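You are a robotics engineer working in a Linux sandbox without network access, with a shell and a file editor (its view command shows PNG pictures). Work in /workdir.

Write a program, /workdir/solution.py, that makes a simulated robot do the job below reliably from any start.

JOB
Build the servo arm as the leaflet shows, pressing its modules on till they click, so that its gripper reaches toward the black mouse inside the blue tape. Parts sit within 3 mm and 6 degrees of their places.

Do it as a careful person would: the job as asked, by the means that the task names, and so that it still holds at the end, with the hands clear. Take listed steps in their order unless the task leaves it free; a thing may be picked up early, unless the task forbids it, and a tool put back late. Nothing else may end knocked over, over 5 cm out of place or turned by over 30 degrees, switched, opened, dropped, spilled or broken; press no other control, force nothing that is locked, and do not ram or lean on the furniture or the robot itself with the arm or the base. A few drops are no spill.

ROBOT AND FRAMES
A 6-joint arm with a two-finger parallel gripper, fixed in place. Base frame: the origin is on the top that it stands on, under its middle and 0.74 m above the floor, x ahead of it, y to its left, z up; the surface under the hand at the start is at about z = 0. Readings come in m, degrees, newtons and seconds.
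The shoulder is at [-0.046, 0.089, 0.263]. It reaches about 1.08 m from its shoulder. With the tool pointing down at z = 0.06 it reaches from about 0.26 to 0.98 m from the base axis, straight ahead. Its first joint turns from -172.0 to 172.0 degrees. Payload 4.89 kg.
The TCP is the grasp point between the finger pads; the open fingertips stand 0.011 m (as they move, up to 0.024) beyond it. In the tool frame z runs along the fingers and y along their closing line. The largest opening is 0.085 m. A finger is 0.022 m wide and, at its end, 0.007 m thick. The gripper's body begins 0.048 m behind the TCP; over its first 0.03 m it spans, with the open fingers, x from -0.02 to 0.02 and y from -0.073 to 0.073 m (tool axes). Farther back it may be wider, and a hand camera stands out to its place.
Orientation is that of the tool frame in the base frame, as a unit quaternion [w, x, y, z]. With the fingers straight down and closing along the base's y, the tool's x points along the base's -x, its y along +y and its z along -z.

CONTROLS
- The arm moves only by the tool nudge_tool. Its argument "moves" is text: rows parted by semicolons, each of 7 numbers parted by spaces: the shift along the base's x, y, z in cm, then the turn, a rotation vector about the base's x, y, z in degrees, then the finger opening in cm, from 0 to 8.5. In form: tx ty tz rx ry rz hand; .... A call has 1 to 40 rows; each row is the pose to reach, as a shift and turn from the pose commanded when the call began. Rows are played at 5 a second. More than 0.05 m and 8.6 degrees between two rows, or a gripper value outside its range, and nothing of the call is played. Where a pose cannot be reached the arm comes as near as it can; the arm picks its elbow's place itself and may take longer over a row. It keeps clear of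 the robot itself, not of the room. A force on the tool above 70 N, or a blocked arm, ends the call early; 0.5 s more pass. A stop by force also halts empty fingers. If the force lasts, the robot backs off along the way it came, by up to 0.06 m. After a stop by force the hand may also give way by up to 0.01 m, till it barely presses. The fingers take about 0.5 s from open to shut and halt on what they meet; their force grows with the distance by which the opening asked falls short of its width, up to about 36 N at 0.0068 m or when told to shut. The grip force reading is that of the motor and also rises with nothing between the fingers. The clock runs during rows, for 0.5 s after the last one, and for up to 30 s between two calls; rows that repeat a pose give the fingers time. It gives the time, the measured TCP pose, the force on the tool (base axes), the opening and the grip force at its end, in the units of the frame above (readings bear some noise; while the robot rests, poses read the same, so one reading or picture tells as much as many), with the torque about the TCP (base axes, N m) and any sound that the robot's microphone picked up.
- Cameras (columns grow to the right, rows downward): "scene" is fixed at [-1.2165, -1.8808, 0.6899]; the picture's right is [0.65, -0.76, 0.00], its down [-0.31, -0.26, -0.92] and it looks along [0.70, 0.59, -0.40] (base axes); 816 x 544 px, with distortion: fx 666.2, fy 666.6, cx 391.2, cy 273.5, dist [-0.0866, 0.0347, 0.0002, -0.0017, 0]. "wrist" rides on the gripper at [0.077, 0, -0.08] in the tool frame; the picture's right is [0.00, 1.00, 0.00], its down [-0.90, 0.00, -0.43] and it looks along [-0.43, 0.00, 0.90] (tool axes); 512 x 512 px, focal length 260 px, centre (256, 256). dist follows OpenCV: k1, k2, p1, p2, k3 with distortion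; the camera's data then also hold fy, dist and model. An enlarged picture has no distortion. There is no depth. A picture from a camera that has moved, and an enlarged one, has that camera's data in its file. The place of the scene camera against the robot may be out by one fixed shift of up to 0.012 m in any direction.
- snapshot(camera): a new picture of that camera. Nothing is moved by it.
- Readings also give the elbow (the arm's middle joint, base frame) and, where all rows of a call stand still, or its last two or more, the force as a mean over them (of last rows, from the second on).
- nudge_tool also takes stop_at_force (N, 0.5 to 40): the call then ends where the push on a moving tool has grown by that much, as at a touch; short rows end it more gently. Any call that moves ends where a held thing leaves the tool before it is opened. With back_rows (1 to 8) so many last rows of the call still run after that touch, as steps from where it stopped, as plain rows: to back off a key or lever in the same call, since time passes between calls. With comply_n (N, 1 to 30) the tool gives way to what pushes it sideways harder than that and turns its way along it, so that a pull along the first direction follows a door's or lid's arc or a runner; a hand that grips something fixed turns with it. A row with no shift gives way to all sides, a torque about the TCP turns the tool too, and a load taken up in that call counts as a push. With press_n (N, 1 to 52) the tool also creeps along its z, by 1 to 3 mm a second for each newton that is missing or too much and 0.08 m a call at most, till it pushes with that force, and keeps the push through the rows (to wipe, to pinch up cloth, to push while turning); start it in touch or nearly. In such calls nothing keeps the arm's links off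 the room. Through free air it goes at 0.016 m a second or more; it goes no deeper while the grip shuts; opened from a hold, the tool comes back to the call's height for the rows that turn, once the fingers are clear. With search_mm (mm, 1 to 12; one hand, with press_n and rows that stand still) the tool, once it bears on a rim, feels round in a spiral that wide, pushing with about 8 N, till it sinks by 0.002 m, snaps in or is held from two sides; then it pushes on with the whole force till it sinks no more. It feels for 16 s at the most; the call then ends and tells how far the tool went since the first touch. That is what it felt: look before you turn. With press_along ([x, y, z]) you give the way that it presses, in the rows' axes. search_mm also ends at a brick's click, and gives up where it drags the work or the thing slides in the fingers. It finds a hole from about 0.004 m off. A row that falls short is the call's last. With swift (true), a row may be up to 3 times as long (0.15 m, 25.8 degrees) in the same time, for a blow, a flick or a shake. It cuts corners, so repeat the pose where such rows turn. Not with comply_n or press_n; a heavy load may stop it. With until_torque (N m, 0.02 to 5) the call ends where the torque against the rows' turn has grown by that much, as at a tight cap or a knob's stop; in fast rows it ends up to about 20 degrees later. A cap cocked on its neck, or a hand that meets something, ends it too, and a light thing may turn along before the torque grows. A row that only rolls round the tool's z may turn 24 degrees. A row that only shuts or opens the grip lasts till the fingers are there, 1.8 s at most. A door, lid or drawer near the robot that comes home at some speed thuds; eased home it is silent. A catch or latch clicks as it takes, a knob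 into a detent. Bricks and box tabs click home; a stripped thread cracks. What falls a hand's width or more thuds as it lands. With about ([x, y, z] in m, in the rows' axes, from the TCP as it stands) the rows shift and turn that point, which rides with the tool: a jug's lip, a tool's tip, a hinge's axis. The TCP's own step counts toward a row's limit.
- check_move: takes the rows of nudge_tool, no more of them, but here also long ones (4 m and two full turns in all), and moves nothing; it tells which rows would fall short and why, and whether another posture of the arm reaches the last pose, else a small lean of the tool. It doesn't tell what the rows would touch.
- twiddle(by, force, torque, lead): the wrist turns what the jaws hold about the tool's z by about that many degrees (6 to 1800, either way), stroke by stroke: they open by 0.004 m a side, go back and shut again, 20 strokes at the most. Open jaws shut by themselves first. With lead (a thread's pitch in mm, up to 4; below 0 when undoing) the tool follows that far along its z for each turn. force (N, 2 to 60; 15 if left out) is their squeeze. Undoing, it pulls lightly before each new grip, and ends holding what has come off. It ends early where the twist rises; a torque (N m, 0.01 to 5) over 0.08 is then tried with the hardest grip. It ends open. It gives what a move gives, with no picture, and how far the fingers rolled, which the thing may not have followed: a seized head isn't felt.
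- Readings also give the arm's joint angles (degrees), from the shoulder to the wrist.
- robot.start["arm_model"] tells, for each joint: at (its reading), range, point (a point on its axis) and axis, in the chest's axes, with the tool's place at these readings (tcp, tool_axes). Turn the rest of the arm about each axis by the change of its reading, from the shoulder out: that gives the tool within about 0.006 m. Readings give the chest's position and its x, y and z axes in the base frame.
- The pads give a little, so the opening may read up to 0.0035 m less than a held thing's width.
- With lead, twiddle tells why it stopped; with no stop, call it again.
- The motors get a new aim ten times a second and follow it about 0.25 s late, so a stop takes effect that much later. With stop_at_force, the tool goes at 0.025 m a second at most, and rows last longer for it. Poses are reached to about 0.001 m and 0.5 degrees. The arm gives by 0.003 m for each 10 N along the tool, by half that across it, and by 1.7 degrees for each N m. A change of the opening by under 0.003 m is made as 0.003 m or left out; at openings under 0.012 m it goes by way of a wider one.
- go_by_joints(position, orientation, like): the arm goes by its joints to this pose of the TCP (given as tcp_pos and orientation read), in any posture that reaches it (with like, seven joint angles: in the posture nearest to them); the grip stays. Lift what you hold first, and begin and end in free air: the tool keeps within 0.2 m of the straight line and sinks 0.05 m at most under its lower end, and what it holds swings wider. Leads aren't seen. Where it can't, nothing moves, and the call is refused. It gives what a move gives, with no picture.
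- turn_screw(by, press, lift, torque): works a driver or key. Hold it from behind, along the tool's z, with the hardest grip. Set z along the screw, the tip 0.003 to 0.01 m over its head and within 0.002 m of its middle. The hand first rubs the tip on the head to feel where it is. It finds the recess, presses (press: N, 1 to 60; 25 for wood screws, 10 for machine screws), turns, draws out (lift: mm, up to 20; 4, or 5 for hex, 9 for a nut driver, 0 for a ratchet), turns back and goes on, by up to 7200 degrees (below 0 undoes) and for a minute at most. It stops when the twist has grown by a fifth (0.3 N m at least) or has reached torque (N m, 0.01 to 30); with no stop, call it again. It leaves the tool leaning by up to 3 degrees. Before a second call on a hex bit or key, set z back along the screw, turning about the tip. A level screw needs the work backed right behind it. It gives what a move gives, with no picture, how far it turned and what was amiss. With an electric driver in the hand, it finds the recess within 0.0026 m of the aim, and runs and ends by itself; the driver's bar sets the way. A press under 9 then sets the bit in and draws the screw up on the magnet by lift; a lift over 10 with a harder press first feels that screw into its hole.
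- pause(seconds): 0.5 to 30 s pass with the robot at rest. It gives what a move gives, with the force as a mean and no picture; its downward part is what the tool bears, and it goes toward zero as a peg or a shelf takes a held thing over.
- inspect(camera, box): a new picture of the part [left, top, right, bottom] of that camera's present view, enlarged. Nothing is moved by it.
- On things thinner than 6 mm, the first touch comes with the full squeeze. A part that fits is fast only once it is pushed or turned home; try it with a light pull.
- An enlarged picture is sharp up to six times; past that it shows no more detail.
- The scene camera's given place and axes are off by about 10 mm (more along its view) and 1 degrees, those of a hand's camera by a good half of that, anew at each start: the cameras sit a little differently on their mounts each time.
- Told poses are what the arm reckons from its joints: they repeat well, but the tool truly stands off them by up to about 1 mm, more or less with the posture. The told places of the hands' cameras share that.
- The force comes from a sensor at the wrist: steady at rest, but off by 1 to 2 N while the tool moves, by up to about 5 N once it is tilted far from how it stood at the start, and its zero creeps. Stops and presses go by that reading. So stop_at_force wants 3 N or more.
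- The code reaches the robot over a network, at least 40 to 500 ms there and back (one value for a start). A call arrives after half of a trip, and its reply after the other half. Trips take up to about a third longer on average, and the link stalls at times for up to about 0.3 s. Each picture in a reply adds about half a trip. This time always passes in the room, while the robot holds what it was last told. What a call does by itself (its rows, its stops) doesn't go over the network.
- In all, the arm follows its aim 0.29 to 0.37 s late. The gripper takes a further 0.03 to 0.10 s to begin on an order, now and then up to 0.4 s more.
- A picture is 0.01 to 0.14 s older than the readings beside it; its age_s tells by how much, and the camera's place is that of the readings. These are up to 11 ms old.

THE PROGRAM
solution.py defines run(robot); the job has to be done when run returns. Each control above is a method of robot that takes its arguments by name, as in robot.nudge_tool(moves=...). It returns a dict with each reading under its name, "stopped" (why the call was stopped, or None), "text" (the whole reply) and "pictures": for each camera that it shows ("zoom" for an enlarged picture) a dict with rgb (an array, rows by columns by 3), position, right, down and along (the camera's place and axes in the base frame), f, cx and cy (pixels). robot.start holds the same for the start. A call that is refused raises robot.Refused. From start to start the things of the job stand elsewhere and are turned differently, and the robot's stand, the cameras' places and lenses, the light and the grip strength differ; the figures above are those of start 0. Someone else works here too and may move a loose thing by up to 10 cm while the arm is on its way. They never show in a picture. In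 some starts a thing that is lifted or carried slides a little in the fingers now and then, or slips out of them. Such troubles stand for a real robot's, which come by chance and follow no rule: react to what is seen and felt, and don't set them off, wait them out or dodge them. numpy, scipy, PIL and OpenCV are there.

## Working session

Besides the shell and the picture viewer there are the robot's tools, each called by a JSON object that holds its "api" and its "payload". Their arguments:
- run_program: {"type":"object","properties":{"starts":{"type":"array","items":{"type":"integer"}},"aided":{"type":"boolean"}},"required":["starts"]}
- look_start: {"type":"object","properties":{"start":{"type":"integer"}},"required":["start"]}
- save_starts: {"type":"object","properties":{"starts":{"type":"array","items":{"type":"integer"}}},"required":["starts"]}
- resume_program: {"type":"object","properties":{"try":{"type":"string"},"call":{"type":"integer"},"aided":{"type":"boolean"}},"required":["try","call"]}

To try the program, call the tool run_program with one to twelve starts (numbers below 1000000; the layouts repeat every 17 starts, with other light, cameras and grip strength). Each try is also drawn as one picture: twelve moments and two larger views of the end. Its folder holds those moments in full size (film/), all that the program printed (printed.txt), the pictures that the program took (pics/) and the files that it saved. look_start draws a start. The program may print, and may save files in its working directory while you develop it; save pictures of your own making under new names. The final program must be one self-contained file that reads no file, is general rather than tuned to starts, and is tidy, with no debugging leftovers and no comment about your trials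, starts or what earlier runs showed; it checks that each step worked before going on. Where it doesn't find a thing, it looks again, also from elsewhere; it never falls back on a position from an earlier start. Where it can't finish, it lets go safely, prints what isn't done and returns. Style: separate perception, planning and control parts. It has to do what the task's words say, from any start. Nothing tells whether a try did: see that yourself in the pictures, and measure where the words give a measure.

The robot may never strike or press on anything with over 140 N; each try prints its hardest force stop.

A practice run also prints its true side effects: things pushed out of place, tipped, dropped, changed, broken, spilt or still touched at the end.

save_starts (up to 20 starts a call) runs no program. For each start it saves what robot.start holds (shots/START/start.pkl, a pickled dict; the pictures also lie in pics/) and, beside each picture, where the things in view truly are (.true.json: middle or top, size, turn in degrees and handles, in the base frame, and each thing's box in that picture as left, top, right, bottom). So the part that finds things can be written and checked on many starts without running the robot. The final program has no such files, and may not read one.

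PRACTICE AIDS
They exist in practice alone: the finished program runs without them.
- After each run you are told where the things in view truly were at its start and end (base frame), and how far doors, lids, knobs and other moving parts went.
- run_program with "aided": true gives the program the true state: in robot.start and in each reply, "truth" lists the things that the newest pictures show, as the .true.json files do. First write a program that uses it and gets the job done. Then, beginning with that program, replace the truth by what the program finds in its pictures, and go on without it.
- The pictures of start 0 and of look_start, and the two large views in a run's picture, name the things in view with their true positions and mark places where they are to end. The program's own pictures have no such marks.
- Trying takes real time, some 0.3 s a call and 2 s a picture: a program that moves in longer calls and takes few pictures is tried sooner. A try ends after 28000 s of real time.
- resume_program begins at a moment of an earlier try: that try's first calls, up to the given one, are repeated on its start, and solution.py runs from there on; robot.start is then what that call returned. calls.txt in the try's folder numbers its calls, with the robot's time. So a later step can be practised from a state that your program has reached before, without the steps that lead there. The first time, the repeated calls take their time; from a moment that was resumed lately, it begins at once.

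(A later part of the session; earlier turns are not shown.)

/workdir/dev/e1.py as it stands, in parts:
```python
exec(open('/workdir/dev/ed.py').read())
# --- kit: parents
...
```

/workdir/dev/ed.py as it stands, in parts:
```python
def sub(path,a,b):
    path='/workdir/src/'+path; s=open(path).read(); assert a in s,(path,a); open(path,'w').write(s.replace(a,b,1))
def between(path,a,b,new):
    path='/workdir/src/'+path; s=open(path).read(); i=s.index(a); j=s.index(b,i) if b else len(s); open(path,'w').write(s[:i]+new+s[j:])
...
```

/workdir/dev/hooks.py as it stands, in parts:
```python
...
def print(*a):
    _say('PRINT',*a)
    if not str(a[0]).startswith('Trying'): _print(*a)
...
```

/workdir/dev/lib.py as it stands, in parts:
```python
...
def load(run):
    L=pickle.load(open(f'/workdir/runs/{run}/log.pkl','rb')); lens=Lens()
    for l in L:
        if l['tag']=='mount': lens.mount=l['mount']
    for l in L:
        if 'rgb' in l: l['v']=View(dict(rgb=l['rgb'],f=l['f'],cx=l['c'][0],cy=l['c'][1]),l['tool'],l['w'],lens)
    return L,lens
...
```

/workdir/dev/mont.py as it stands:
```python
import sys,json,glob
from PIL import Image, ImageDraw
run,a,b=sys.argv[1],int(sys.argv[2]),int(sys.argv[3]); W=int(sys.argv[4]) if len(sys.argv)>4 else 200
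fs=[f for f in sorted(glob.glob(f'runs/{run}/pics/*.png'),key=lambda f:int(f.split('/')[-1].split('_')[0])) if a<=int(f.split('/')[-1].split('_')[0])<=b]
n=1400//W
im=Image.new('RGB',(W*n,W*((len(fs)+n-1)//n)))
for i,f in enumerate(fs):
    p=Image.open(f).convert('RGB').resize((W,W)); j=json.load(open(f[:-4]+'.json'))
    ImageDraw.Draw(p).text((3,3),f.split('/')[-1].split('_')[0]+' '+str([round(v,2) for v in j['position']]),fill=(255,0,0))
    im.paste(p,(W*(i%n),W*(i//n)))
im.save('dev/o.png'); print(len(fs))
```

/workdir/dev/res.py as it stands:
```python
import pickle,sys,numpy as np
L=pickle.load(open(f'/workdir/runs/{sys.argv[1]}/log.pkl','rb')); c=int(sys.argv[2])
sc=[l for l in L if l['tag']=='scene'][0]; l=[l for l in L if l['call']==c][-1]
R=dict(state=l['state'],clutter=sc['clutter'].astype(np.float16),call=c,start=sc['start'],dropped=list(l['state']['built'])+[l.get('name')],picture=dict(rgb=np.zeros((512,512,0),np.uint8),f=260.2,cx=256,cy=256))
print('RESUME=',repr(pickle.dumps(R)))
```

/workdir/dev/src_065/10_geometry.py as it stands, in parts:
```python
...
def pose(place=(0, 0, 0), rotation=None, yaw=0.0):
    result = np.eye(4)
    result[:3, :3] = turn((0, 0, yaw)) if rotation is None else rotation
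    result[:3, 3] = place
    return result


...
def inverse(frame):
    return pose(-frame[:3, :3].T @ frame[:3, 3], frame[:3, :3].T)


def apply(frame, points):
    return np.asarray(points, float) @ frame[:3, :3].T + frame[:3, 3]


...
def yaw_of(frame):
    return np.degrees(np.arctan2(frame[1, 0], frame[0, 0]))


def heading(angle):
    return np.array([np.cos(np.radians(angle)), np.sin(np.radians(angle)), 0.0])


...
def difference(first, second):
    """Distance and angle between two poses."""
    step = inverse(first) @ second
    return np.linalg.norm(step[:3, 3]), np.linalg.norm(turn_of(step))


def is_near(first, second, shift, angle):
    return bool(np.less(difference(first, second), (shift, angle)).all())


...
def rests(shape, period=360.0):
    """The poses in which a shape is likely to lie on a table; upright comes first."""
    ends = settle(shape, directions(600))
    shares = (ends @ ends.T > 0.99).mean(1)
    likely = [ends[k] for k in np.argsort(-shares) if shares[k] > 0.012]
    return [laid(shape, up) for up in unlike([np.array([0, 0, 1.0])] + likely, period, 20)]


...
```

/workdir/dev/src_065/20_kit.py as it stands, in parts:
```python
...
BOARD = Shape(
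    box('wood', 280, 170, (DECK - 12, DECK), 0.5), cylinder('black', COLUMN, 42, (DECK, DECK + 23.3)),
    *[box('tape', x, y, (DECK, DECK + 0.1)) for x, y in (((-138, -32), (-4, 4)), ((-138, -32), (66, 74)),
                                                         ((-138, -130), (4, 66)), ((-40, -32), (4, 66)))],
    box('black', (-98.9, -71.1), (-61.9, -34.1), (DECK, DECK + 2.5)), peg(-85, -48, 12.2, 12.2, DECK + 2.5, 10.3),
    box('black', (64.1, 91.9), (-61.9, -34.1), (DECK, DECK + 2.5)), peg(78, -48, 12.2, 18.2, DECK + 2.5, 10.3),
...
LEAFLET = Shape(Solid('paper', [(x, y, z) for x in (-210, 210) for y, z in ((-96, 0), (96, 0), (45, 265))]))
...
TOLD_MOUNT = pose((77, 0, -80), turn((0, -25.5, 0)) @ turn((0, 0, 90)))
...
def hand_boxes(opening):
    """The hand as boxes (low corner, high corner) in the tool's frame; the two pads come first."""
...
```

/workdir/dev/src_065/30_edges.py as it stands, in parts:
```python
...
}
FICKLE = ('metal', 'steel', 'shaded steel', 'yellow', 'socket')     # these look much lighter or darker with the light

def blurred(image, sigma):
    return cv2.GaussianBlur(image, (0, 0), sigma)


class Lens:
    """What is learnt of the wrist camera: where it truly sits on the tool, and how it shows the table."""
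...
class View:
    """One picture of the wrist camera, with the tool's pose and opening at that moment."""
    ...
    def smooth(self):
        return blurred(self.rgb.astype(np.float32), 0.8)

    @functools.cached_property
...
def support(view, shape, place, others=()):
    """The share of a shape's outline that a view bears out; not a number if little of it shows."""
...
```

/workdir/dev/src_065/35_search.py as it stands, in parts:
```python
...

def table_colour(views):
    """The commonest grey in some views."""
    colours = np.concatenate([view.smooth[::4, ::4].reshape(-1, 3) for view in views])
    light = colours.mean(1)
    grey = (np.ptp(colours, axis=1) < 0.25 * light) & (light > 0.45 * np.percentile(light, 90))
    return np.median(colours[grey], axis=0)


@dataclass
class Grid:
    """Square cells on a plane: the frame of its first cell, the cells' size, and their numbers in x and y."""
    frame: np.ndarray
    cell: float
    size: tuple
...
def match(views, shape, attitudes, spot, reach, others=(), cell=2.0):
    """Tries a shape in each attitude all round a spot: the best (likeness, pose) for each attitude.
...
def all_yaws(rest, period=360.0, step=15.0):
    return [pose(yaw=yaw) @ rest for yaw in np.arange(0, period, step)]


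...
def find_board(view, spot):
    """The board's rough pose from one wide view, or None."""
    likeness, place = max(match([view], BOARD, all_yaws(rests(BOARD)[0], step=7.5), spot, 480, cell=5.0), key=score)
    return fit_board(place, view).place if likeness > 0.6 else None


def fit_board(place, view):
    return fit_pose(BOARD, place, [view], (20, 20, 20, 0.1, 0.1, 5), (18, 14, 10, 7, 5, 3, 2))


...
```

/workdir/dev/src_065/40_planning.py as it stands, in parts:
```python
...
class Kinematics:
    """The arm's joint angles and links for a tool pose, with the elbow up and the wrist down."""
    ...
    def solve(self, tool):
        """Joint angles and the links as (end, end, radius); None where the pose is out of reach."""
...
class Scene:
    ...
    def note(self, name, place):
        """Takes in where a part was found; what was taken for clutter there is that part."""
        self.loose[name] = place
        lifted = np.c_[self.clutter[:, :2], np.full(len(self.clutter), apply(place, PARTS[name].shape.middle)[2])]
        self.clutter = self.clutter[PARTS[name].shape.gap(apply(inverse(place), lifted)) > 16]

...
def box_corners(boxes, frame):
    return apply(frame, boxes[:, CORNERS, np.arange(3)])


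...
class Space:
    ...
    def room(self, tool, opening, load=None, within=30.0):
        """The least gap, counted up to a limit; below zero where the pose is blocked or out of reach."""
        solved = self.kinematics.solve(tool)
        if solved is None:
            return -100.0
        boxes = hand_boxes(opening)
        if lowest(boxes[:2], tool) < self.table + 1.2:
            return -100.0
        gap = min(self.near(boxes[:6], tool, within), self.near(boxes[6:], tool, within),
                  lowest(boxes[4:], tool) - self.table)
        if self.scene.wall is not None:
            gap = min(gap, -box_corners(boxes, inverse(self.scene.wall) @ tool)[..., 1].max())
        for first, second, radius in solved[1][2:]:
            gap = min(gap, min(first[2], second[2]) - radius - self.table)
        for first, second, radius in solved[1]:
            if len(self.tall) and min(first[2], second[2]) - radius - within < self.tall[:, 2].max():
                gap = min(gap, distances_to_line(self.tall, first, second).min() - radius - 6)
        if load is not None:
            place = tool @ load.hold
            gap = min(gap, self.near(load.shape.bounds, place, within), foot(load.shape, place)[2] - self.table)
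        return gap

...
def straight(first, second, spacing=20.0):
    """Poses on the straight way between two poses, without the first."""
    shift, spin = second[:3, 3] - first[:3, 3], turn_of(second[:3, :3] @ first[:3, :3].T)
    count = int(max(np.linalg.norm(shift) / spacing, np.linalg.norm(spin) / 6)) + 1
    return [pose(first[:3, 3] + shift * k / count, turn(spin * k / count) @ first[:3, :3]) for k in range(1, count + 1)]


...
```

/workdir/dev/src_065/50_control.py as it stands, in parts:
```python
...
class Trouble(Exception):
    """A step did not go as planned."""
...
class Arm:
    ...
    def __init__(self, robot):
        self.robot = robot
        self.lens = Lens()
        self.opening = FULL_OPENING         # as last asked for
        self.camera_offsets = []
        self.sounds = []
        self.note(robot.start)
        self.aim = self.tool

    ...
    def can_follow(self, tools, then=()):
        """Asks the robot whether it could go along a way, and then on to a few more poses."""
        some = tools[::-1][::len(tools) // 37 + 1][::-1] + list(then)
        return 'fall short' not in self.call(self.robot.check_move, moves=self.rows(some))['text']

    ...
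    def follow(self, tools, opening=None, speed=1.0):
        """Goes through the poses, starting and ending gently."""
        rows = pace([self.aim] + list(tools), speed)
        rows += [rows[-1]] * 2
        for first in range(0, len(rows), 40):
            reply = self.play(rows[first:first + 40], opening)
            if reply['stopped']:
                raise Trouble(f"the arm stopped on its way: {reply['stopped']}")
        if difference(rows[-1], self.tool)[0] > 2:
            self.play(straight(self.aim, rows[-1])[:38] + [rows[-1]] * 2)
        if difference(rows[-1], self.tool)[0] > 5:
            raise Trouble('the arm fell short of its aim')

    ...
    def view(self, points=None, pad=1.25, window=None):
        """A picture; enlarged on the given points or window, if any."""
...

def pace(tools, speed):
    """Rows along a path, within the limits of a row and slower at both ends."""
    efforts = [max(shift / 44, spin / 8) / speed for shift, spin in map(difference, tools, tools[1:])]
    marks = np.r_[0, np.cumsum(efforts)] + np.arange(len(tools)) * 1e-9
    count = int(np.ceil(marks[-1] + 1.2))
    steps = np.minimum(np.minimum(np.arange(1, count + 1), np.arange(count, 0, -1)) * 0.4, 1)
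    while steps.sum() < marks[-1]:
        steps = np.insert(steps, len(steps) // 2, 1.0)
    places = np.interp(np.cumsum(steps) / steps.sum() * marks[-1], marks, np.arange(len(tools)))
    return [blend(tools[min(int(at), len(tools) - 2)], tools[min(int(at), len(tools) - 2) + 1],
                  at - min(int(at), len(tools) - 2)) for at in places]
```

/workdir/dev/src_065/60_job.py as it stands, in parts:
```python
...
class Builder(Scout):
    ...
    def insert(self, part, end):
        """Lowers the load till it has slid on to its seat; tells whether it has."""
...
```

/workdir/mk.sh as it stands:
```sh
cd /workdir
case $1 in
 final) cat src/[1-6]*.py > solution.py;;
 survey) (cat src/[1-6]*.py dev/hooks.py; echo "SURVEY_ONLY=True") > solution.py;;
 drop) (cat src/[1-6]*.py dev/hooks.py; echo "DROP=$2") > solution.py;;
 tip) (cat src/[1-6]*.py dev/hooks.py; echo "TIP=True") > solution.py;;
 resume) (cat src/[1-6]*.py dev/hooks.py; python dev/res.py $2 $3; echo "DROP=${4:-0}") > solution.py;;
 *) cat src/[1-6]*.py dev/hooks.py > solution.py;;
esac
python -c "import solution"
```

```bash
cd /workdir; cat runs/065_start8016/printed.txt | cut -c1-150 | head -20; tail -n 150 runs/065_start8016/calls.txt | awk '{printf "%s:%s:%s  ", $1,$2,substr($4,1,5)}'; ls runs/065_start8016/pics | grep png | tail -60 | tr '\n' ' '
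```

```text
Trying again: the part slipped out of the fingers.
Trying again: the part slipped out of the fingers.
Trying again: the part slipped out of the fingers.
Trying again: the part slipped out of the fingers.
Trying again: the part slipped out of the fingers.
Trying again: the arm stopped on its way: stopped in row 2: the arm was blocked (hand on something outside); the commanded pose is now the measured on
Trying again: the arm stopped on its way: stopped in row 3: the arm was blocked (hand on something outside); the commanded pose is now the measured on
Trying again: the arm stopped on its way: stopped in row 3: the arm was blocked (hand on something outside); the commanded pose is now the measured on
Trying again: the arm stopped on its way: stopped in row 3: the arm was blocked (hand on something outside); the commanded pose is now the measured on
Trying again: the arm stopped on its way: stopped in row 3: the arm was blocked (hand on something outside); the commanded pose is now the measured on
Trying again: the arm stopped on its way: stopped in row 3: the arm was blocked (hand on something outside); the commanded pose is now the measured on
Trying again: the arm stopped on its way: stopped in row 3: the arm was blocked (hand on something outside); the commanded pose is now the measured on
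Trying again: the arm stopped on its way: stopped in row 3: the arm was blocked (hand on something outside); the commanded pose is now the measured on
Trying again: the arm stopped on its way: stopped in row 3: the arm was blocked (hand on something outside); the commanded pose is now the measured on
Trying again: the arm stopped on its way: stopped in row 3: the arm was blocked (hand on something outside); the commanded pose is now the measured on
Trying again: the arm stopped on its way: stopped in row 3: the arm was blocked (hand on something outside); the commanded pose is now the measured on
Trying again: the arm stopped on its way: stopped in row 3: the arm was blocked (hand on something outside); the commanded pose is now the measured on
Trying again: the arm stopped on its way: stopped in row 3: the arm was blocked (hand on something outside); the commanded pose is now the measured on
Trying again: the arm stopped on its way: stopped in row 3: the arm was blocked (hand on something outside); the commanded pose is now the measured on
Trying again: the arm stopped on its way: stopped in row 3: the arm was blocked (hand on something outside); the commanded pose is now the measured on
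570:1134.2:nudge  571:1136.0:nudge  572:1136.2:inspe  573:1138.0:nudge  574:1138.2:check  575:1143.5:nudge  576:1143.8:inspe  577:1145.8:nudge  578:1148.1:nudge  579:1151.7:nudge  580:1153.6:nudge  581:1155.4:nudge  582:1157.3:nudge  583:1158.7:nudge  584:1160.2:nudge  585:1161.7:nudge  586:1163.1:nudge  587:1164.5:nudge  588:1166.0:nudge  589:1168.0:nudge  590:1169.9:nudge  591:1171.3:nudge  592:1171.8:check  593:1176.3:nudge  594:1176.5:inspe  595:1178.5:nudge  596:1181.1:nudge  597:1183.0:nudge  598:1183.2:inspe  599:1185.1:nudge  600:1185.3:check  601:1190.0:nudge  602:1190.2:inspe  603:1193.0:nudge  604:1196.7:nudge  605:1198.5:nudge  606:1200.4:nudge  607:1201.9:nudge  608:1203.3:nudge  609:1204.8:nudge  610:1206.2:nudge  611:1207.6:nudge  612:1209.1:nudge  613:1211.2:nudge  614:1213.0:nudge  615:1214.5:nudge  616:1214.9:check  617:1221.3:nudge  618:1221.5:inspe  619:1223.5:nudge  620:1226.2:nudge  621:1228.1:nudge  622:1228.3:inspe  623:1230.1:nudge  624:1230.4:check  625:1233.2:nudge  626:1234.5:nudge  627:1234.7:check  628:1236.4:nudge  629:1236.7:check  630:1243.4:nudge  631:1243.6:inspe  632:1244.0:check  633:1246.2:nudge  634:1246.5:inspe  635:1246.8:check  636:1249.7:nudge  637:1249.9:inspe  638:1253.6:check  639:1256.2:nudge  640:1256.5:inspe  641:1257.0:check  642:1259.9:nudge  643:1260.1:inspe  644:1260.5:check  645:1263.2:nudge  646:1263.4:inspe  647:1263.8:check  648:1267.3:nudge  649:1267.5:inspe  650:1276.9:check  651:1283.0:nudge  652:1283.2:inspe  653:1283.6:check  654:1286.2:nudge  655:1286.5:inspe  656:1287.7:check  657:1294.0:nudge  658:1294.2:inspe  659:1294.6:check  660:1297.9:nudge  661:1298.1:inspe  662:1303.1:check  663:1306.7:nudge  664:1307.1:inspe  665:1309.1:nudge  666:1311.5:nudge  667:1313.3:nudge  668:1313.6:inspe  669:1315.4:nudge  670:1315.8:check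  671:1320.3:nudge  672:1320.5:inspe  673:1324.4:nudge  674:1326.1:nudge  675:1327.2:nudge  676:1328.5:nudge  677:1328.7:check  678:1329.9:nudge  679:1331.2:nudge  680:1331.4:check  681:1332.6:nudge  682:1333.9:nudge  683:1334.1:check  684:1335.3:nudge  685:1336.5:nudge  686:1336.8:check  687:1338.0:nudge  688:1339.2:nudge  689:1339.5:check  690:1340.7:nudge  691:1341.9:nudge  692:1342.2:check  693:1343.3:nudge  694:1344.6:nudge  695:1344.8:check  696:1346.0:nudge  697:1347.2:nudge  698:1347.5:check  699:1348.7:nudge  700:1349.9:nudge  701:1350.2:check  702:1351.4:nudge  703:1352.6:nudge  704:1352.9:check  705:1354.1:nudge  706:1355.3:nudge  707:1355.6:check  708:1356.8:nudge  709:1358.0:nudge  710:1358.3:check  711:1359.4:nudge  712:1360.7:nudge  713:1360.9:check  714:1362.1:nudge  715:1363.3:nudge  716:1363.6:check  717:1364.7:nudge  718:1365.0:check  719:1370.7:nudge  418_zoom.png 423_zoom.png 439_zoom.png 444_zoom.png 448_zoom.png 452_zoom.png 455_zoom.png 459_zoom.png 463_zoom.png 481_zoom.png 485_zoom.png 489_zoom.png 494_zoom.png 497_zoom.png 500_zoom.png 503_zoom.png 507_zoom.png 511_zoom.png 515_zoom.png 519_zoom.png 523_zoom.png 527_zoom.png 531_zoom.png 536_zoom.png 539_zoom.png 543_zoom.png 547_zoom.png 551_zoom.png 554_zoom.png 558_zoom.png 563_zoom.png 567_zoom.png 570_zoom.png 574_zoom.png 578_zoom.png 596_zoom.png 600_zoom.png 604_zoom.png 619_zoom.png 624_zoom.png 628_zoom.png 646_zoom.png 650_zoom.png 654_zoom.png 671_zoom.png 675_zoom.png 684_zoom.png 687_zoom.png 690_zoom.png 693_zoom.png 697_zoom.png 700_zoom.png 703_zoom.png 706_zoom.png 709_zoom.png 712_zoom.png 715_zoom.png 718_zoom.png 722_zoom.png 726_zoom.png 
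```

View /workdir/runs/065_start8016/film.png

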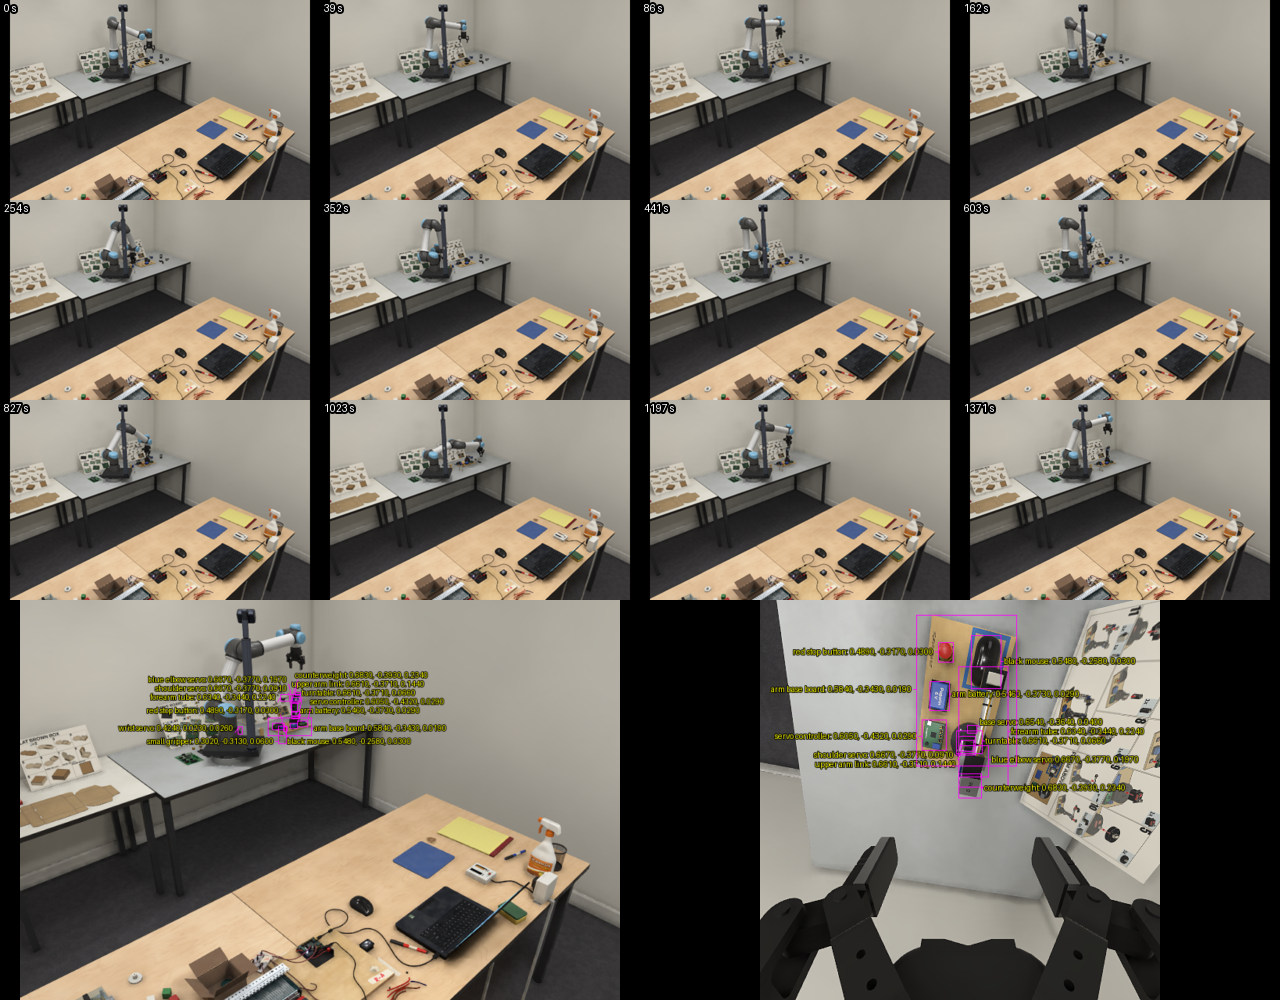

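```bash
cd /workdir; python dev/mont.py 065_start8016 670 730 280; cat > solution.py <<'E'
def run(robot):
    print(robot.start['text'])
    r=robot.snapshot(camera='wrist'); r=robot.snapshot(camera='scene')
    r=robot.inspect(camera='scene',box=[330,130,500,260])
    print(robot.check_move(moves='0 0 1 0 0 0 8.5; 0 0 2 0 0 0 8.5; 0 0 4 0 0 0 8.5')['text'])
E
tail -n 3 runs/065_start8016/printed.txt; cat runs/065_start8016/pics/726_zoom.json runs/065_start8016/pics/722_zoom.json
```

```text
16
Trying again: the arm stopped on its way: stopped in row 3: the arm was blocked (hand on something outside); the commanded pose is now the measured one.
Trying again: the arm stopped on its way: stopped in row 3: the arm was blocked (hand on something outside); the commanded pose is now the measured one.
Not built in: wrist servo, gripper, camera
{"position": [0.5346, 0.1092, 0.072], "right": [0.7281, -0.4195, -0.5422], "down": [0.2761, -0.5446, 0.792], "along": [-0.6275, -0.7263, -0.2807], "f": 510.4, "cx": 229.5, "cy": 231.5, "age_s": 0.044}{"position": [0.3789, -0.0082, 0.1407], "right": [0.9973, 0.0735, -0.001], "down": [0.0688, -0.9397, -0.335], "along": [-0.0256, 0.334, -0.9422], "f": 625.5, "cx": 254.8, "cy": 185.1, "age_s": 0.029}
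```

View /workdir/dev/o.png

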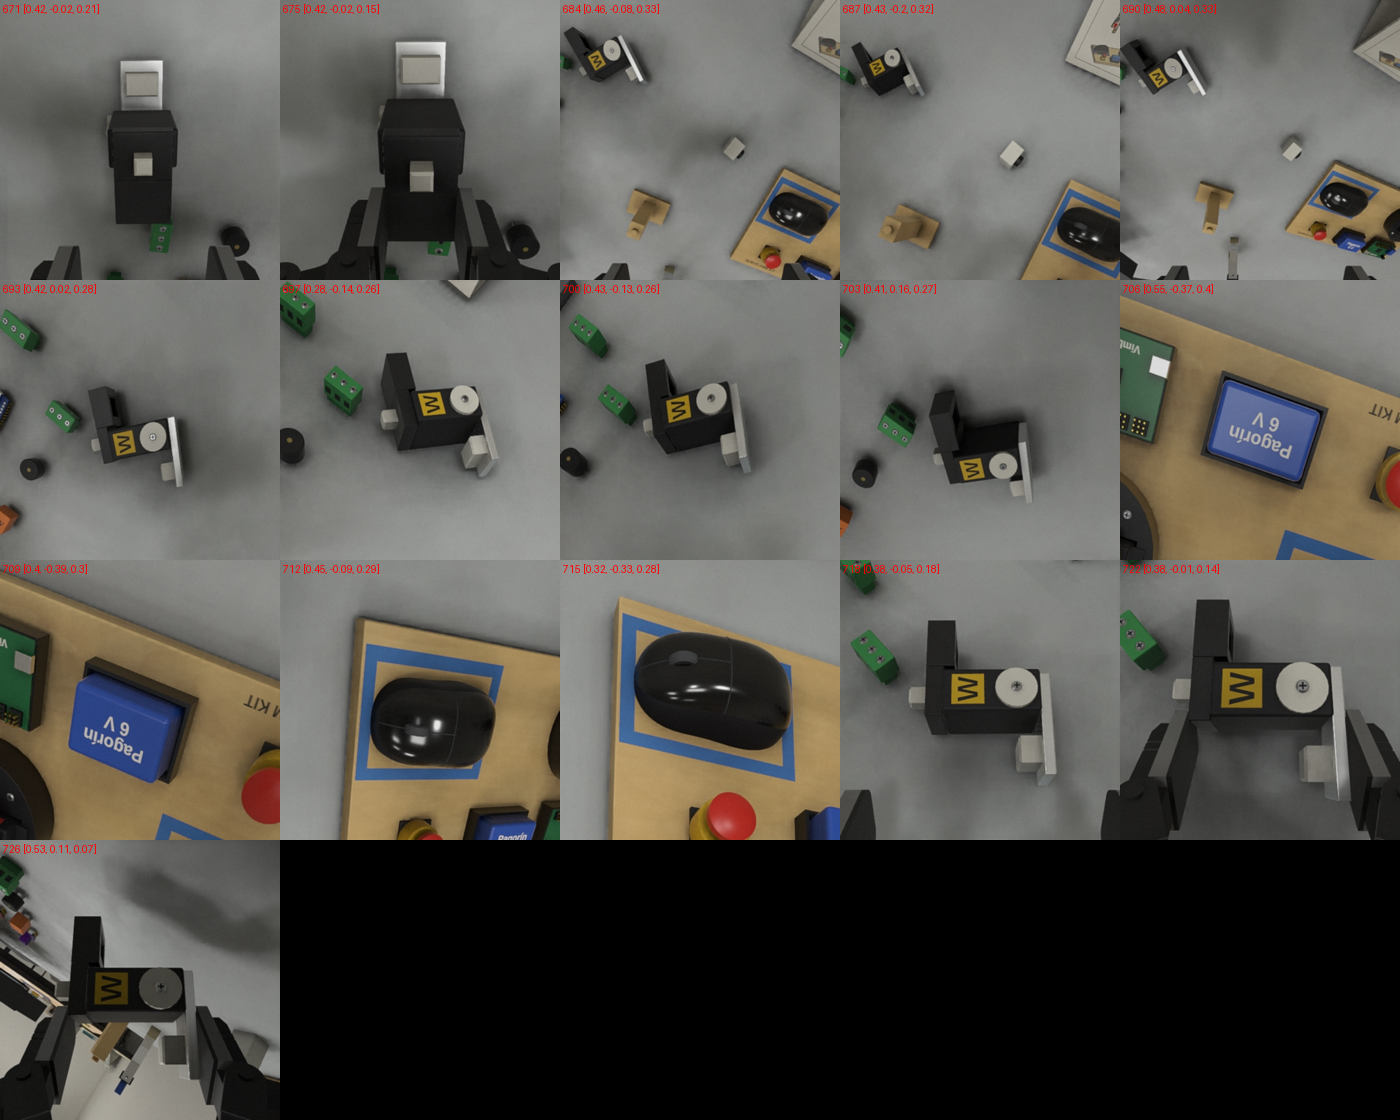

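{"api": "resume_program", "payload": {"try": "065_start8016", "call": 675, "aided": true}}

```text
start 8016: the program ran to its end; ended at 1329 s after 4 calls; force stops 0; side effects: none; picture: runs/066_start8016/film.png
truly, at the start (base frame, m): arm battery middle [0.49, -0.046, 0.013], turned -57.0 degrees; black mouse middle [0.601, -0.16, 0.016], turned -48.0 degrees; servo controller middle [0.407, -0.131, 0.012], turned -117.0 degrees; base servo middle [0.619, -0.605, 0.024], turned -173.0 degrees; turntable middle [0.703, -0.572, 0.012], turned 95.0 degrees; shoulder servo middle [0.761, -0.666, 0.024], turned -67.0 degrees; upper arm link middle [0.854, -0.571, 0.039], turned 158.0 degrees; blue elbow servo middle [0.845, -0.418, 0.024], turned 53.0 degrees; forearm tube middle [0.776, -0.293, 0.013], turned -50.0 degrees; counterweight middle [0.685, -0.212, 0.008], turned -25.0 degrees; small gripper middle [0.215, -0.215, 0.06], turned 156.0 degrees; white camera middle [0.488, -0.135, 0.013], turned 141.0 degrees; wooden gripper stand middle [0.332, -0.17, 0.047], turned -45.0 degrees; arm base board middle [0.583, -0.343, 0.019], turned -45.0 degrees
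truly, at the end (base frame, m): arm battery middle [0.546, -0.373, 0.029], turned -45.0 degrees; black mouse middle [0.548, -0.258, 0.03], turned -45.0 degrees; servo controller middle [0.605, -0.432, 0.029], turned -45.0 degrees; red stop button middle [0.489, -0.317, 0.03], turned -133.0 degrees; base servo middle [0.654, -0.364, 0.04], turned -45.0 degrees; turntable middle [0.661, -0.371, 0.066], turned 135.0 degrees; shoulder servo middle [0.667, -0.377, 0.091], turned -45.0 degrees; upper arm link middle [0.661, -0.371, 0.144], turned 135.0 degrees; blue elbow servo middle [0.667, -0.377, 0.197], turned -45.0 degrees; forearm tube middle [0.634, -0.344, 0.224], turned -45.0 degrees; counterweight middle [0.683, -0.393, 0.234], turned -45.0 degrees; wrist servo middle [0.457, 0.012, 0.026], turned 150.0 degrees; small gripper middle [0.302, -0.313, 0.06], turned 150.0 degrees; white camera middle [0.486, -0.132, 0.013], turned 120.0 degrees; green terminal block middle [0.32, 0.041, 0.011], turned -45.0 degrees; round buzzer middle [0.283, 0.007, 0.009], turned -45.0 degrees
time_s: 1327.2
tcp_pos: [0.4804, 0.015, 0.0478]
orientation: [-0.041, 0.714, 0.536, -0.449]
ft_force: [0.8, -0.7, 1.5]
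ft_torque: [0.16, -0.04, -0.14]
width: 0.0647
grip_force: 0.1
joint angles: [-1.7, 41.6, 0.0, 101.7, 94.8, 116.2, 116.5]
elbow: [0.3421, -0.001, 0.5811]
joints allow a turn about the tool's z of: [50.0, -290.0]
the wrist leant on something, up to 30 N
chest position: [-0.0, -0.0001, 0.2629]
chest axes: [[1.0, 0.0, 0.0], [0.0, 1.0, 0.0], [0.0, 0.0, 1.0]]
stops so far: 1
stopped in row 2: the arm was blocked (hand on something outside); the commanded pose is now the measured one
every row is in reach
```

```bash
cd /workdir; ls runs/066_start8016/pics runs/066_start8016/film | tail -30; python - <<'E'
import sys; sys.path.insert(0,'dev')
exec(open('dev/lib.py').read())
q=[-0.041, 0.714, 0.536, -0.449]
R=Rotation.from_quat(q[1:]+q[:1]).as_matrix(); T=pose((480.4,15,47.8),R); print(R)
s=pickle.load(open('shots/8004/start.pkl','rb'))
print(LEAFLET.low,LEAFLET.high,LEAFLET.points)
for b in hand_boxes(64.7)[6:]: print(box_corners(b[None],T)[0].round(0).tolist())
E
```

```text
runs/066_start8016/film:
00_0s.png
01_39s.png
02_86s.png
03_162s.png
04_254s.png
05_352s.png
06_490s.png
07_671s.png
08_919s.png
09_1076s.png
10_1260s.png
11_1329s.png

runs/066_start8016/pics:
732_wrist.json
732_wrist.png
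733_scene.json
733_scene.png
734_zoom.json
734_zoom.png
[[ 0.02  0.73 -0.68]
 [ 0.8  -0.42 -0.42]
 [-0.6  -0.54 -0.59]]
[-210.  -96.    0.] [210.  96. 265.] [[-210.  -96.    0.]
 [-210.   96.    0.]
 [-210.   45.  265.]
 [ 210.  -96.    0.]
 [ 210.   96.    0.]
 [ 210.   45.  265.]]
[[495.0, 68.0, 153.0], [459.0, 46.0, 122.0], [595.0, 10.0, 79.0], [558.0, -12.0, 48.0], [496.0, 100.0, 129.0], [460.0, 78.0, 98.0], [595.0, 42.0, 56.0], [559.0, 20.0, 24.0]]
[[560.0, 54.0, 198.0], [498.0, 16.0, 145.0], [618.0, 20.0, 155.0], [556.0, -18.0, 102.0], [562.0, 132.0, 140.0], [500.0, 94.0, 87.0], [620.0, 98.0, 97.0], [558.0, 60.0, 44.0]]
[[558.0, 109.0, 119.0], [512.0, 81.0, 79.0], [590.0, 91.0, 95.0], [544.0, 63.0, 55.0], [559.0, 168.0, 75.0], [513.0, 140.0, 36.0], [591.0, 149.0, 52.0], [545.0, 121.0, 12.0]]
```

View /workdir/runs/066_start8016/pics/734_zoom.png

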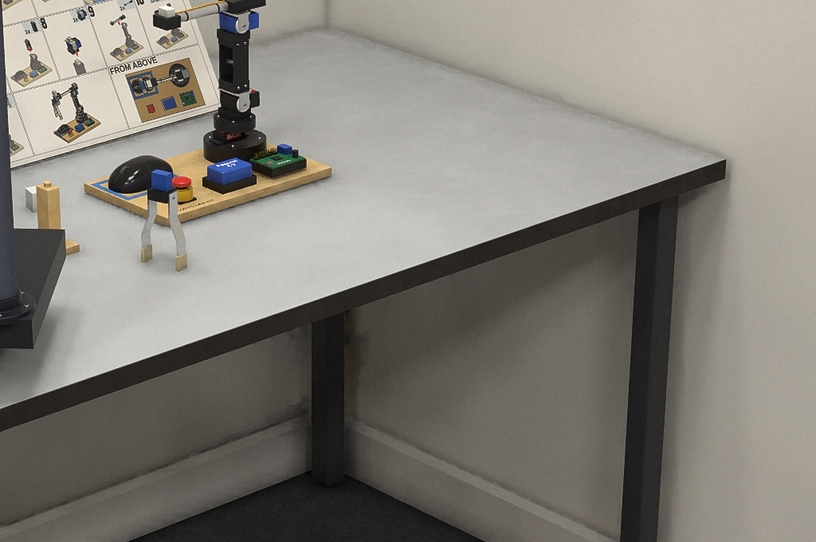

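View /workdir/runs/066_start8016/pics/733_scene.png

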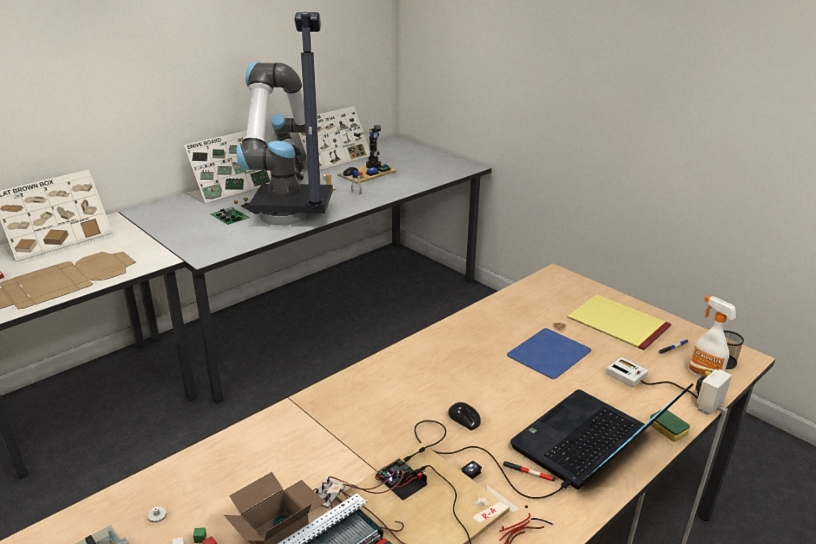

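```bash
cd /workdir; python dev/mont.py 065_start8016 4 70 200
```

```text
25
```

View /workdir/dev/o.png

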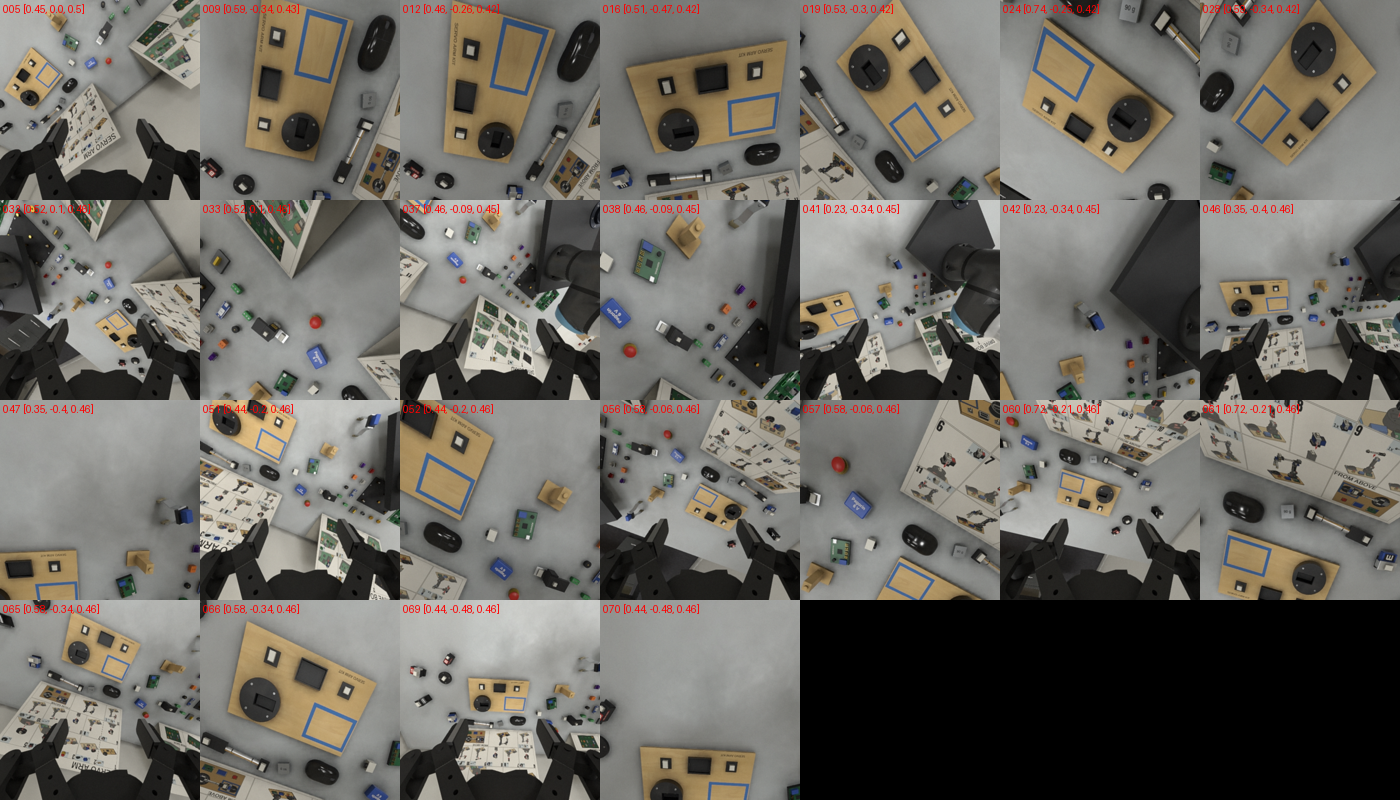

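{"api": "save_starts", "payload": {"starts": [8016,8010,20,37,54,71,88,122,139,156,173,190,207,224,29,46,63,80,97,131]}}

```text
shots/8016: start.pkl, pics/000_scene.true.json, pics/000_wrist.true.json
shots/8010: start.pkl, pics/000_scene.true.json, pics/000_wrist.true.json
shots/20: start.pkl, pics/000_scene.true.json, pics/000_wrist.true.json
shots/37: start.pkl, pics/000_scene.true.json, pics/000_wrist.true.json
shots/54: start.pkl, pics/000_scene.true.json, pics/000_wrist.true.json
shots/71: start.pkl, pics/000_scene.true.json, pics/000_wrist.true.json
shots/88: start.pkl, pics/000_scene.true.json, pics/000_wrist.true.json
shots/122: start.pkl, pics/000_scene.true.json, pics/000_wrist.true.json
shots/139: start.pkl, pics/000_scene.true.json, pics/000_wrist.true.json
shots/156: start.pkl, pics/000_scene.true.json, pics/000_wrist.true.json
shots/173: start.pkl, pics/000_scene.true.json, pics/000_wrist.true.json
shots/190: start.pkl, pics/000_scene.true.json, pics/000_wrist.true.json
shots/207: start.pkl, pics/000_scene.true.json, pics/000_wrist.true.json
shots/224: start.pkl, pics/000_scene.true.json, pics/000_wrist.true.json
shots/29: start.pkl, pics/000_scene.true.json, pics/000_wrist.true.json
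shots/46: start.pkl, pics/000_scene.true.json, pics/000_wrist.true.json
shots/63: start.pkl, pics/000_scene.true.json, pics/000_wrist.true.json
shots/80: start.pkl, pics/000_scene.true.json, pics/000_wrist.true.json
shots/97: start.pkl, pics/000_scene.true.json, pics/000_wrist.true.json
shots/131: start.pkl, pics/000_scene.true.json, pics/000_wrist.true.json
```

```bash
cd /workdir; python - <<'E'
exec(open('dev/lib.py').read())
q=[-0.041, 0.714, 0.536, -0.449]
R=Rotation.from_quat(q[1:]+q[:1]).as_matrix(); T=pose((480.4,15,47.8),R)
s=pickle.load(open('shots/8016/start.pkl','rb')); K=Kinematics(s)
B=pose((583.5,-343,0),yaw=-45)
j,links=K.solve(T); print(j)
for a,b,r in links: print(apply(inverse(B),a).round(0),apply(inverse(B),b).round(0),r)
for n in [8016, 8010, 20, 37, 54, 71, 88, 122, 139, 156, 173, 190, 207, 224, 29, 46, 63, 80, 97, 131]:
    s=pickle.load(open(f'shots/{n}/start.pkl','rb')); a=s['pictures']['wrist']['rgb']
    c=a[:300:4,::4].reshape(-1,3).astype(float); l=c.mean(1); g=(np.ptp(c,axis=1)<0.25*l)&(l>0.6*np.percentile(l,90))
    print(n,n%17,s['tcp_pos'],np.median(c[g],0),'sat',(c.max(1)>252).mean().round(2),'finger',np.median(a[470:,230:280].reshape(-1,3),0))
E
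```

```text
[ -1.63  41.59 101.71  94.74 116.23 116.58]
[-705.  -30.  263.] [-500.  163.  581.] 62
[-408.   66.  581.] [-500.  163.  581.] 62
[-408.   66.  581.] [-231.  233.  255.] 50
[-224.  212.  266.] [-329.  324.  266.] 46
[-346.  308.  293.] [-281.  370.  191.] 44
[-275.  397.  212.] [-298.  299.  138.] 44
8016 9 [0.2674, -0.4339, 0.2835] [161. 162. 158.] sat 0.0 finger [30. 29. 28.]
8010 3 [0.534, -0.1258, 0.3123] [255. 255. 255.] sat 0.44 finger [53. 59. 62.]
20 3 [0.2954, 0.3273, 0.2984] [189. 194. 187.] sat 0.03 finger [193. 198. 191.]
37 3 [0.4959, -0.0837, 0.3298] [215. 209. 206.] sat 0.02 finger [39. 37. 35.]
54 3 [0.4506, -0.0717, 0.2937] [218. 217. 211.] sat 0.02 finger [206. 201. 188.]
71 3 [0.4797, -0.1107, 0.3356] [224. 230. 230.] sat 0.05 finger [38. 38. 37.]
88 3 [0.4883, 0.2291, 0.2705] [145. 145. 143.] sat 0.0 finger [25. 25. 23.]
122 3 [0.5776, -0.122, 0.3373] [159. 162. 159.] sat 0.0 finger [25. 25. 24.]
139 3 [0.4155, 0.2594, 0.259] [141. 141. 138.] sat 0.0 finger [134. 134. 131.]
156 3 [0.2235, 0.3748, 0.2609] [161. 165. 161.] sat 0.0 finger [35. 35. 33.]
173 3 [0.5808, 0.1207, 0.3314] [153. 157. 156.] sat 0.0 finger [25. 26. 24.]
190 3 [0.5991, 0.0161, 0.2772] [154. 154. 151.] sat 0.0 finger [158. 152. 142.]
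207 3 [0.4895, 0.3065, 0.3325] [155. 152. 149.] sat 0.0 finger [152. 144. 134.]
224 3 [0.2287, 0.4362, 0.2652] [164. 177. 178.] sat 0.0 finger [35. 38. 37.]
29 12 [0.5877, 0.1746, 0.2472] [152. 154. 153.] sat 0.0 finger [32. 32. 31.]
46 12 [0.44, 0.0111, 0.2715] [149. 151. 154.] sat 0.0 finger [23. 22. 22.]
63 12 [0.1542, 0.5487, 0.3188] [158. 160. 154.] sat 0.0 finger [36. 35. 32.]
80 12 [0.3999, 0.1694, 0.2708] [152. 146. 135.] sat 0.0 finger [136. 129. 117.]
97 12 [0.1266, 0.4303, 0.3464] [156. 158. 156.] sat 0.0 finger [32. 32. 31.]
131 12 [0.5492, 0.0472, 0.3293] [154. 167. 169.] sat 0.0 finger [31. 34. 35.]
```

```bash
cd /workdir; cat > /tmp/e.py <<'E'
exec(open('/workdir/dev/ed.py').read())
sub(P,"""            gap = min(gap, -box_corners(boxes, inverse(self.scene.wall) @ tool)[..., 1].max())
""","""            outward, bound = self.scene.wall[:3, 1], self.scene.wall[:3, 1] @ self.scene.wall[:3, 3]
            gap = min(gap, bound - (box_corners(boxes, tool) @ outward).max(),
                      *(bound - max(first @ outward, second @ outward) - radius for first, second, radius in solved[1]))
""")
sub(C,"""        self.sounds = []
        self.note(robot.start)""","""        self.sounds = []
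        self.bumps = []                     # the poses for which the tool was heading when the arm ran into something
        self.note(robot.start)""")
sub(C,'''        """Asks the robot whether it could go along a way, and then on to a few more poses."""
        some''','''        """Whether the robot says that it could go along a way and on to a few more poses, and has not bumped there."""
        for bump in self.bumps:
            if any(is_near(bump, step, 10, 8) for step in fine_steps([self.aim, *tools, *then])):
                return False
        some''')
sub(C,"""            if reply['stopped']:
                raise Trouble(f"the arm stopped""","""            if reply['stopped']:
                steps = fine_steps(rows)
                reached = np.argmin([sum(difference(step, self.tool)) for step in steps])
                self.bumps.append(steps[min(reached + 5, len(steps) - 1)])
                raise Trouble(f"the arm stopped""")
sub(C,'''def pace(tools, speed):''','''def fine_steps(tools):
    return [step for first, second in zip(tools, tools[1:]) for step in straight(first, second, 5)]


def pace(tools, speed):''')
sub(E,"""FICKLE = (""","""CLIPPED = 250       # a colour value from which on the true one may be brighter than the camera can show
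FICKLE = (""")
sub(E,"""        return blurred(self.rgb.astype(np.float32), 0.8)
""",'''        """The picture without its grain; what is too bright for the camera is taken to be as grey as it can be."""
        grey = (self.rgb / self.lens.table).max(2, keepdims=True) * self.lens.table
        return blurred(np.where(self.rgb < CLIPPED, self.rgb, grey).astype(np.float32), 0.8)
''')
between(S,'def table_colour(views):','@dataclass\nclass Grid:','''def table_colour(views):
    """The commonest grey in some views; if that is too bright for the camera, the shadows on it tell its hue."""
    colours = np.concatenate([blurred(view.rgb.astype(np.float32), 0.8)[::4, ::4].reshape(-1, 3) for view in views])
    light = colours.mean(1)
    greys = colours[(np.ptp(colours, axis=1) < 0.25 * light) & (light > 0.45 * np.percentile(light, 90))]
    common, shaded = np.median(greys, axis=0), greys[(greys.max(1) < CLIPPED) & (greys.min(1) > 0.6 * CLIPPED)]
    if common.max() < CLIPPED or not len(shaded):
        return common
    hue = np.median(shaded, axis=0)
    return hue * (common / hue).max()


''')
E
cat dev/ed.py; python /tmp/e.py; grep -n "def table_colour" -A16 src/35_search.py
cat > dev/t44.py <<'E'
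exec(open('/workdir/dev/lib.py').read())
def view_from(f,lens):
    j=json.load(open(f[:-4]+'.json')); j['rgb']=cv2.imread(f)[...,::-1].copy()
    axes=Rotation.from_matrix(np.c_[j['right'],j['down'],j['along']]).as_matrix()
    return View(j,pose(np.array(j['position'])*1000,axes)@inverse(TOLD_MOUNT),85.0,lens)
ims=[]
for n,bearing in ((4,0),(8,35),(12,-35),(16,70),(20,-70)):
    lens=Lens(); v=view_from(f'/workdir/runs/065_start8010/pics/{n:03d}_wrist.png',lens); lens.table=table_colour([v])
    spot=600*heading(bearing)+(-46,89,0)
    l,p=max(match([v],BOARD,all_yaws(rests(BOARD)[0],step=7.5),spot,480,cell=5.0),key=score)
    print(n,lens.table,round(l,2),p[:3,3],yaw_of(p),fit_board(p,v).support)
    ims.append(np.clip(v.smooth/lens.table*190,0,255).astype(np.uint8)[...,::-1])
cv2.imwrite('/workdir/dev/o.png',np.hstack([ims[0],ims[1],ims[3]]))
E
python dev/t44.py
```

```text
def sub(path,a,b):
    path='/workdir/src/'+path; s=open(path).read(); assert a in s,(path,a); open(path,'w').write(s.replace(a,b,1))
def between(path,a,b,new):
    path='/workdir/src/'+path; s=open(path).read(); i=s.index(a); j=s.index(b,i) if b else len(s); open(path,'w').write(s[:i]+new+s[j:])
G,K,E,S,V,P,C,J='10_geometry.py','20_kit.py','30_edges.py','35_search.py','37_survey.py','40_planning.py','50_control.py','60_job.py'
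10:def table_colour(views):
11-    """The commonest grey in some views; if that is too bright for the camera, the shadows on it tell its hue."""
12-    colours = np.concatenate([blurred(view.rgb.astype(np.float32), 0.8)[::4, ::4].reshape(-1, 3) for view in views])
13-    light = colours.mean(1)
14-    greys = colours[(np.ptp(colours, axis=1) < 0.25 * light) & (light > 0.45 * np.percentile(light, 90))]
15-    common, shaded = np.median(greys, axis=0), greys[(greys.max(1) < CLIPPED) & (greys.min(1) > 0.6 * CLIPPED)]
16-    if common.max() < CLIPPED or not len(shaded):
17-        return common
18-    hue = np.median(shaded, axis=0)
19-    return hue * (common / hue).max()
20-
21-
22-@dataclass
23-class Grid:
24-    """Square cells on a plane: the frame of its first cell, the cells' size, and their numbers in x and y."""
25-    frame: np.ndarray
26-    cell: float
4 [254.43 271.83 274.03] 0.51 [664.  274.   -1.7] 0.0 [0.87]
8 [254.46 279.34 286.06] 0.66 [660.49 273.15  -1.7 ] 0.0 [0.89]
12 [245.34 267.21 274.09] 0.28 [ 205.49 -185.15   -1.7 ] -7.500000000000006 [0.25]
16 [251.88 278.77 282.77] 0.27 [639.21 257.82  -1.7 ] -7.500000000000006 [0.98]
20 [185.39 201.74 203.28] 0.28 [-265.79 -929.82   -1.7 ] -7.500000000000006 [0.22]
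```

View /workdir/dev/o.png

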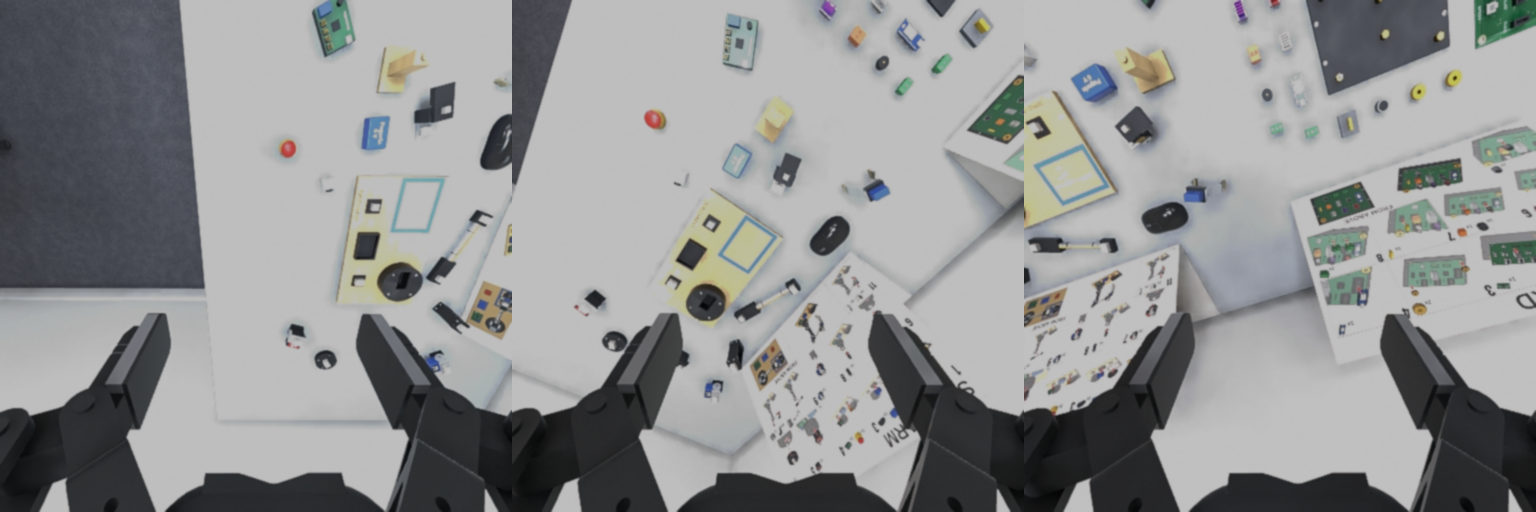

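```bash
cd /workdir; cat > /tmp/e.py <<'E'
exec(open('/workdir/dev/ed.py').read())
sub(S,"""    return fit_board(place, view).place if likeness > 0.6 else None
""","""    found = fit_board(place, view)
    return found.place if likeness > (0.4 if found.support[0] > 0.75 else 0.6) else None
""")
E
python /tmp/e.py; sh mk.sh
```

```text
(no output)
```

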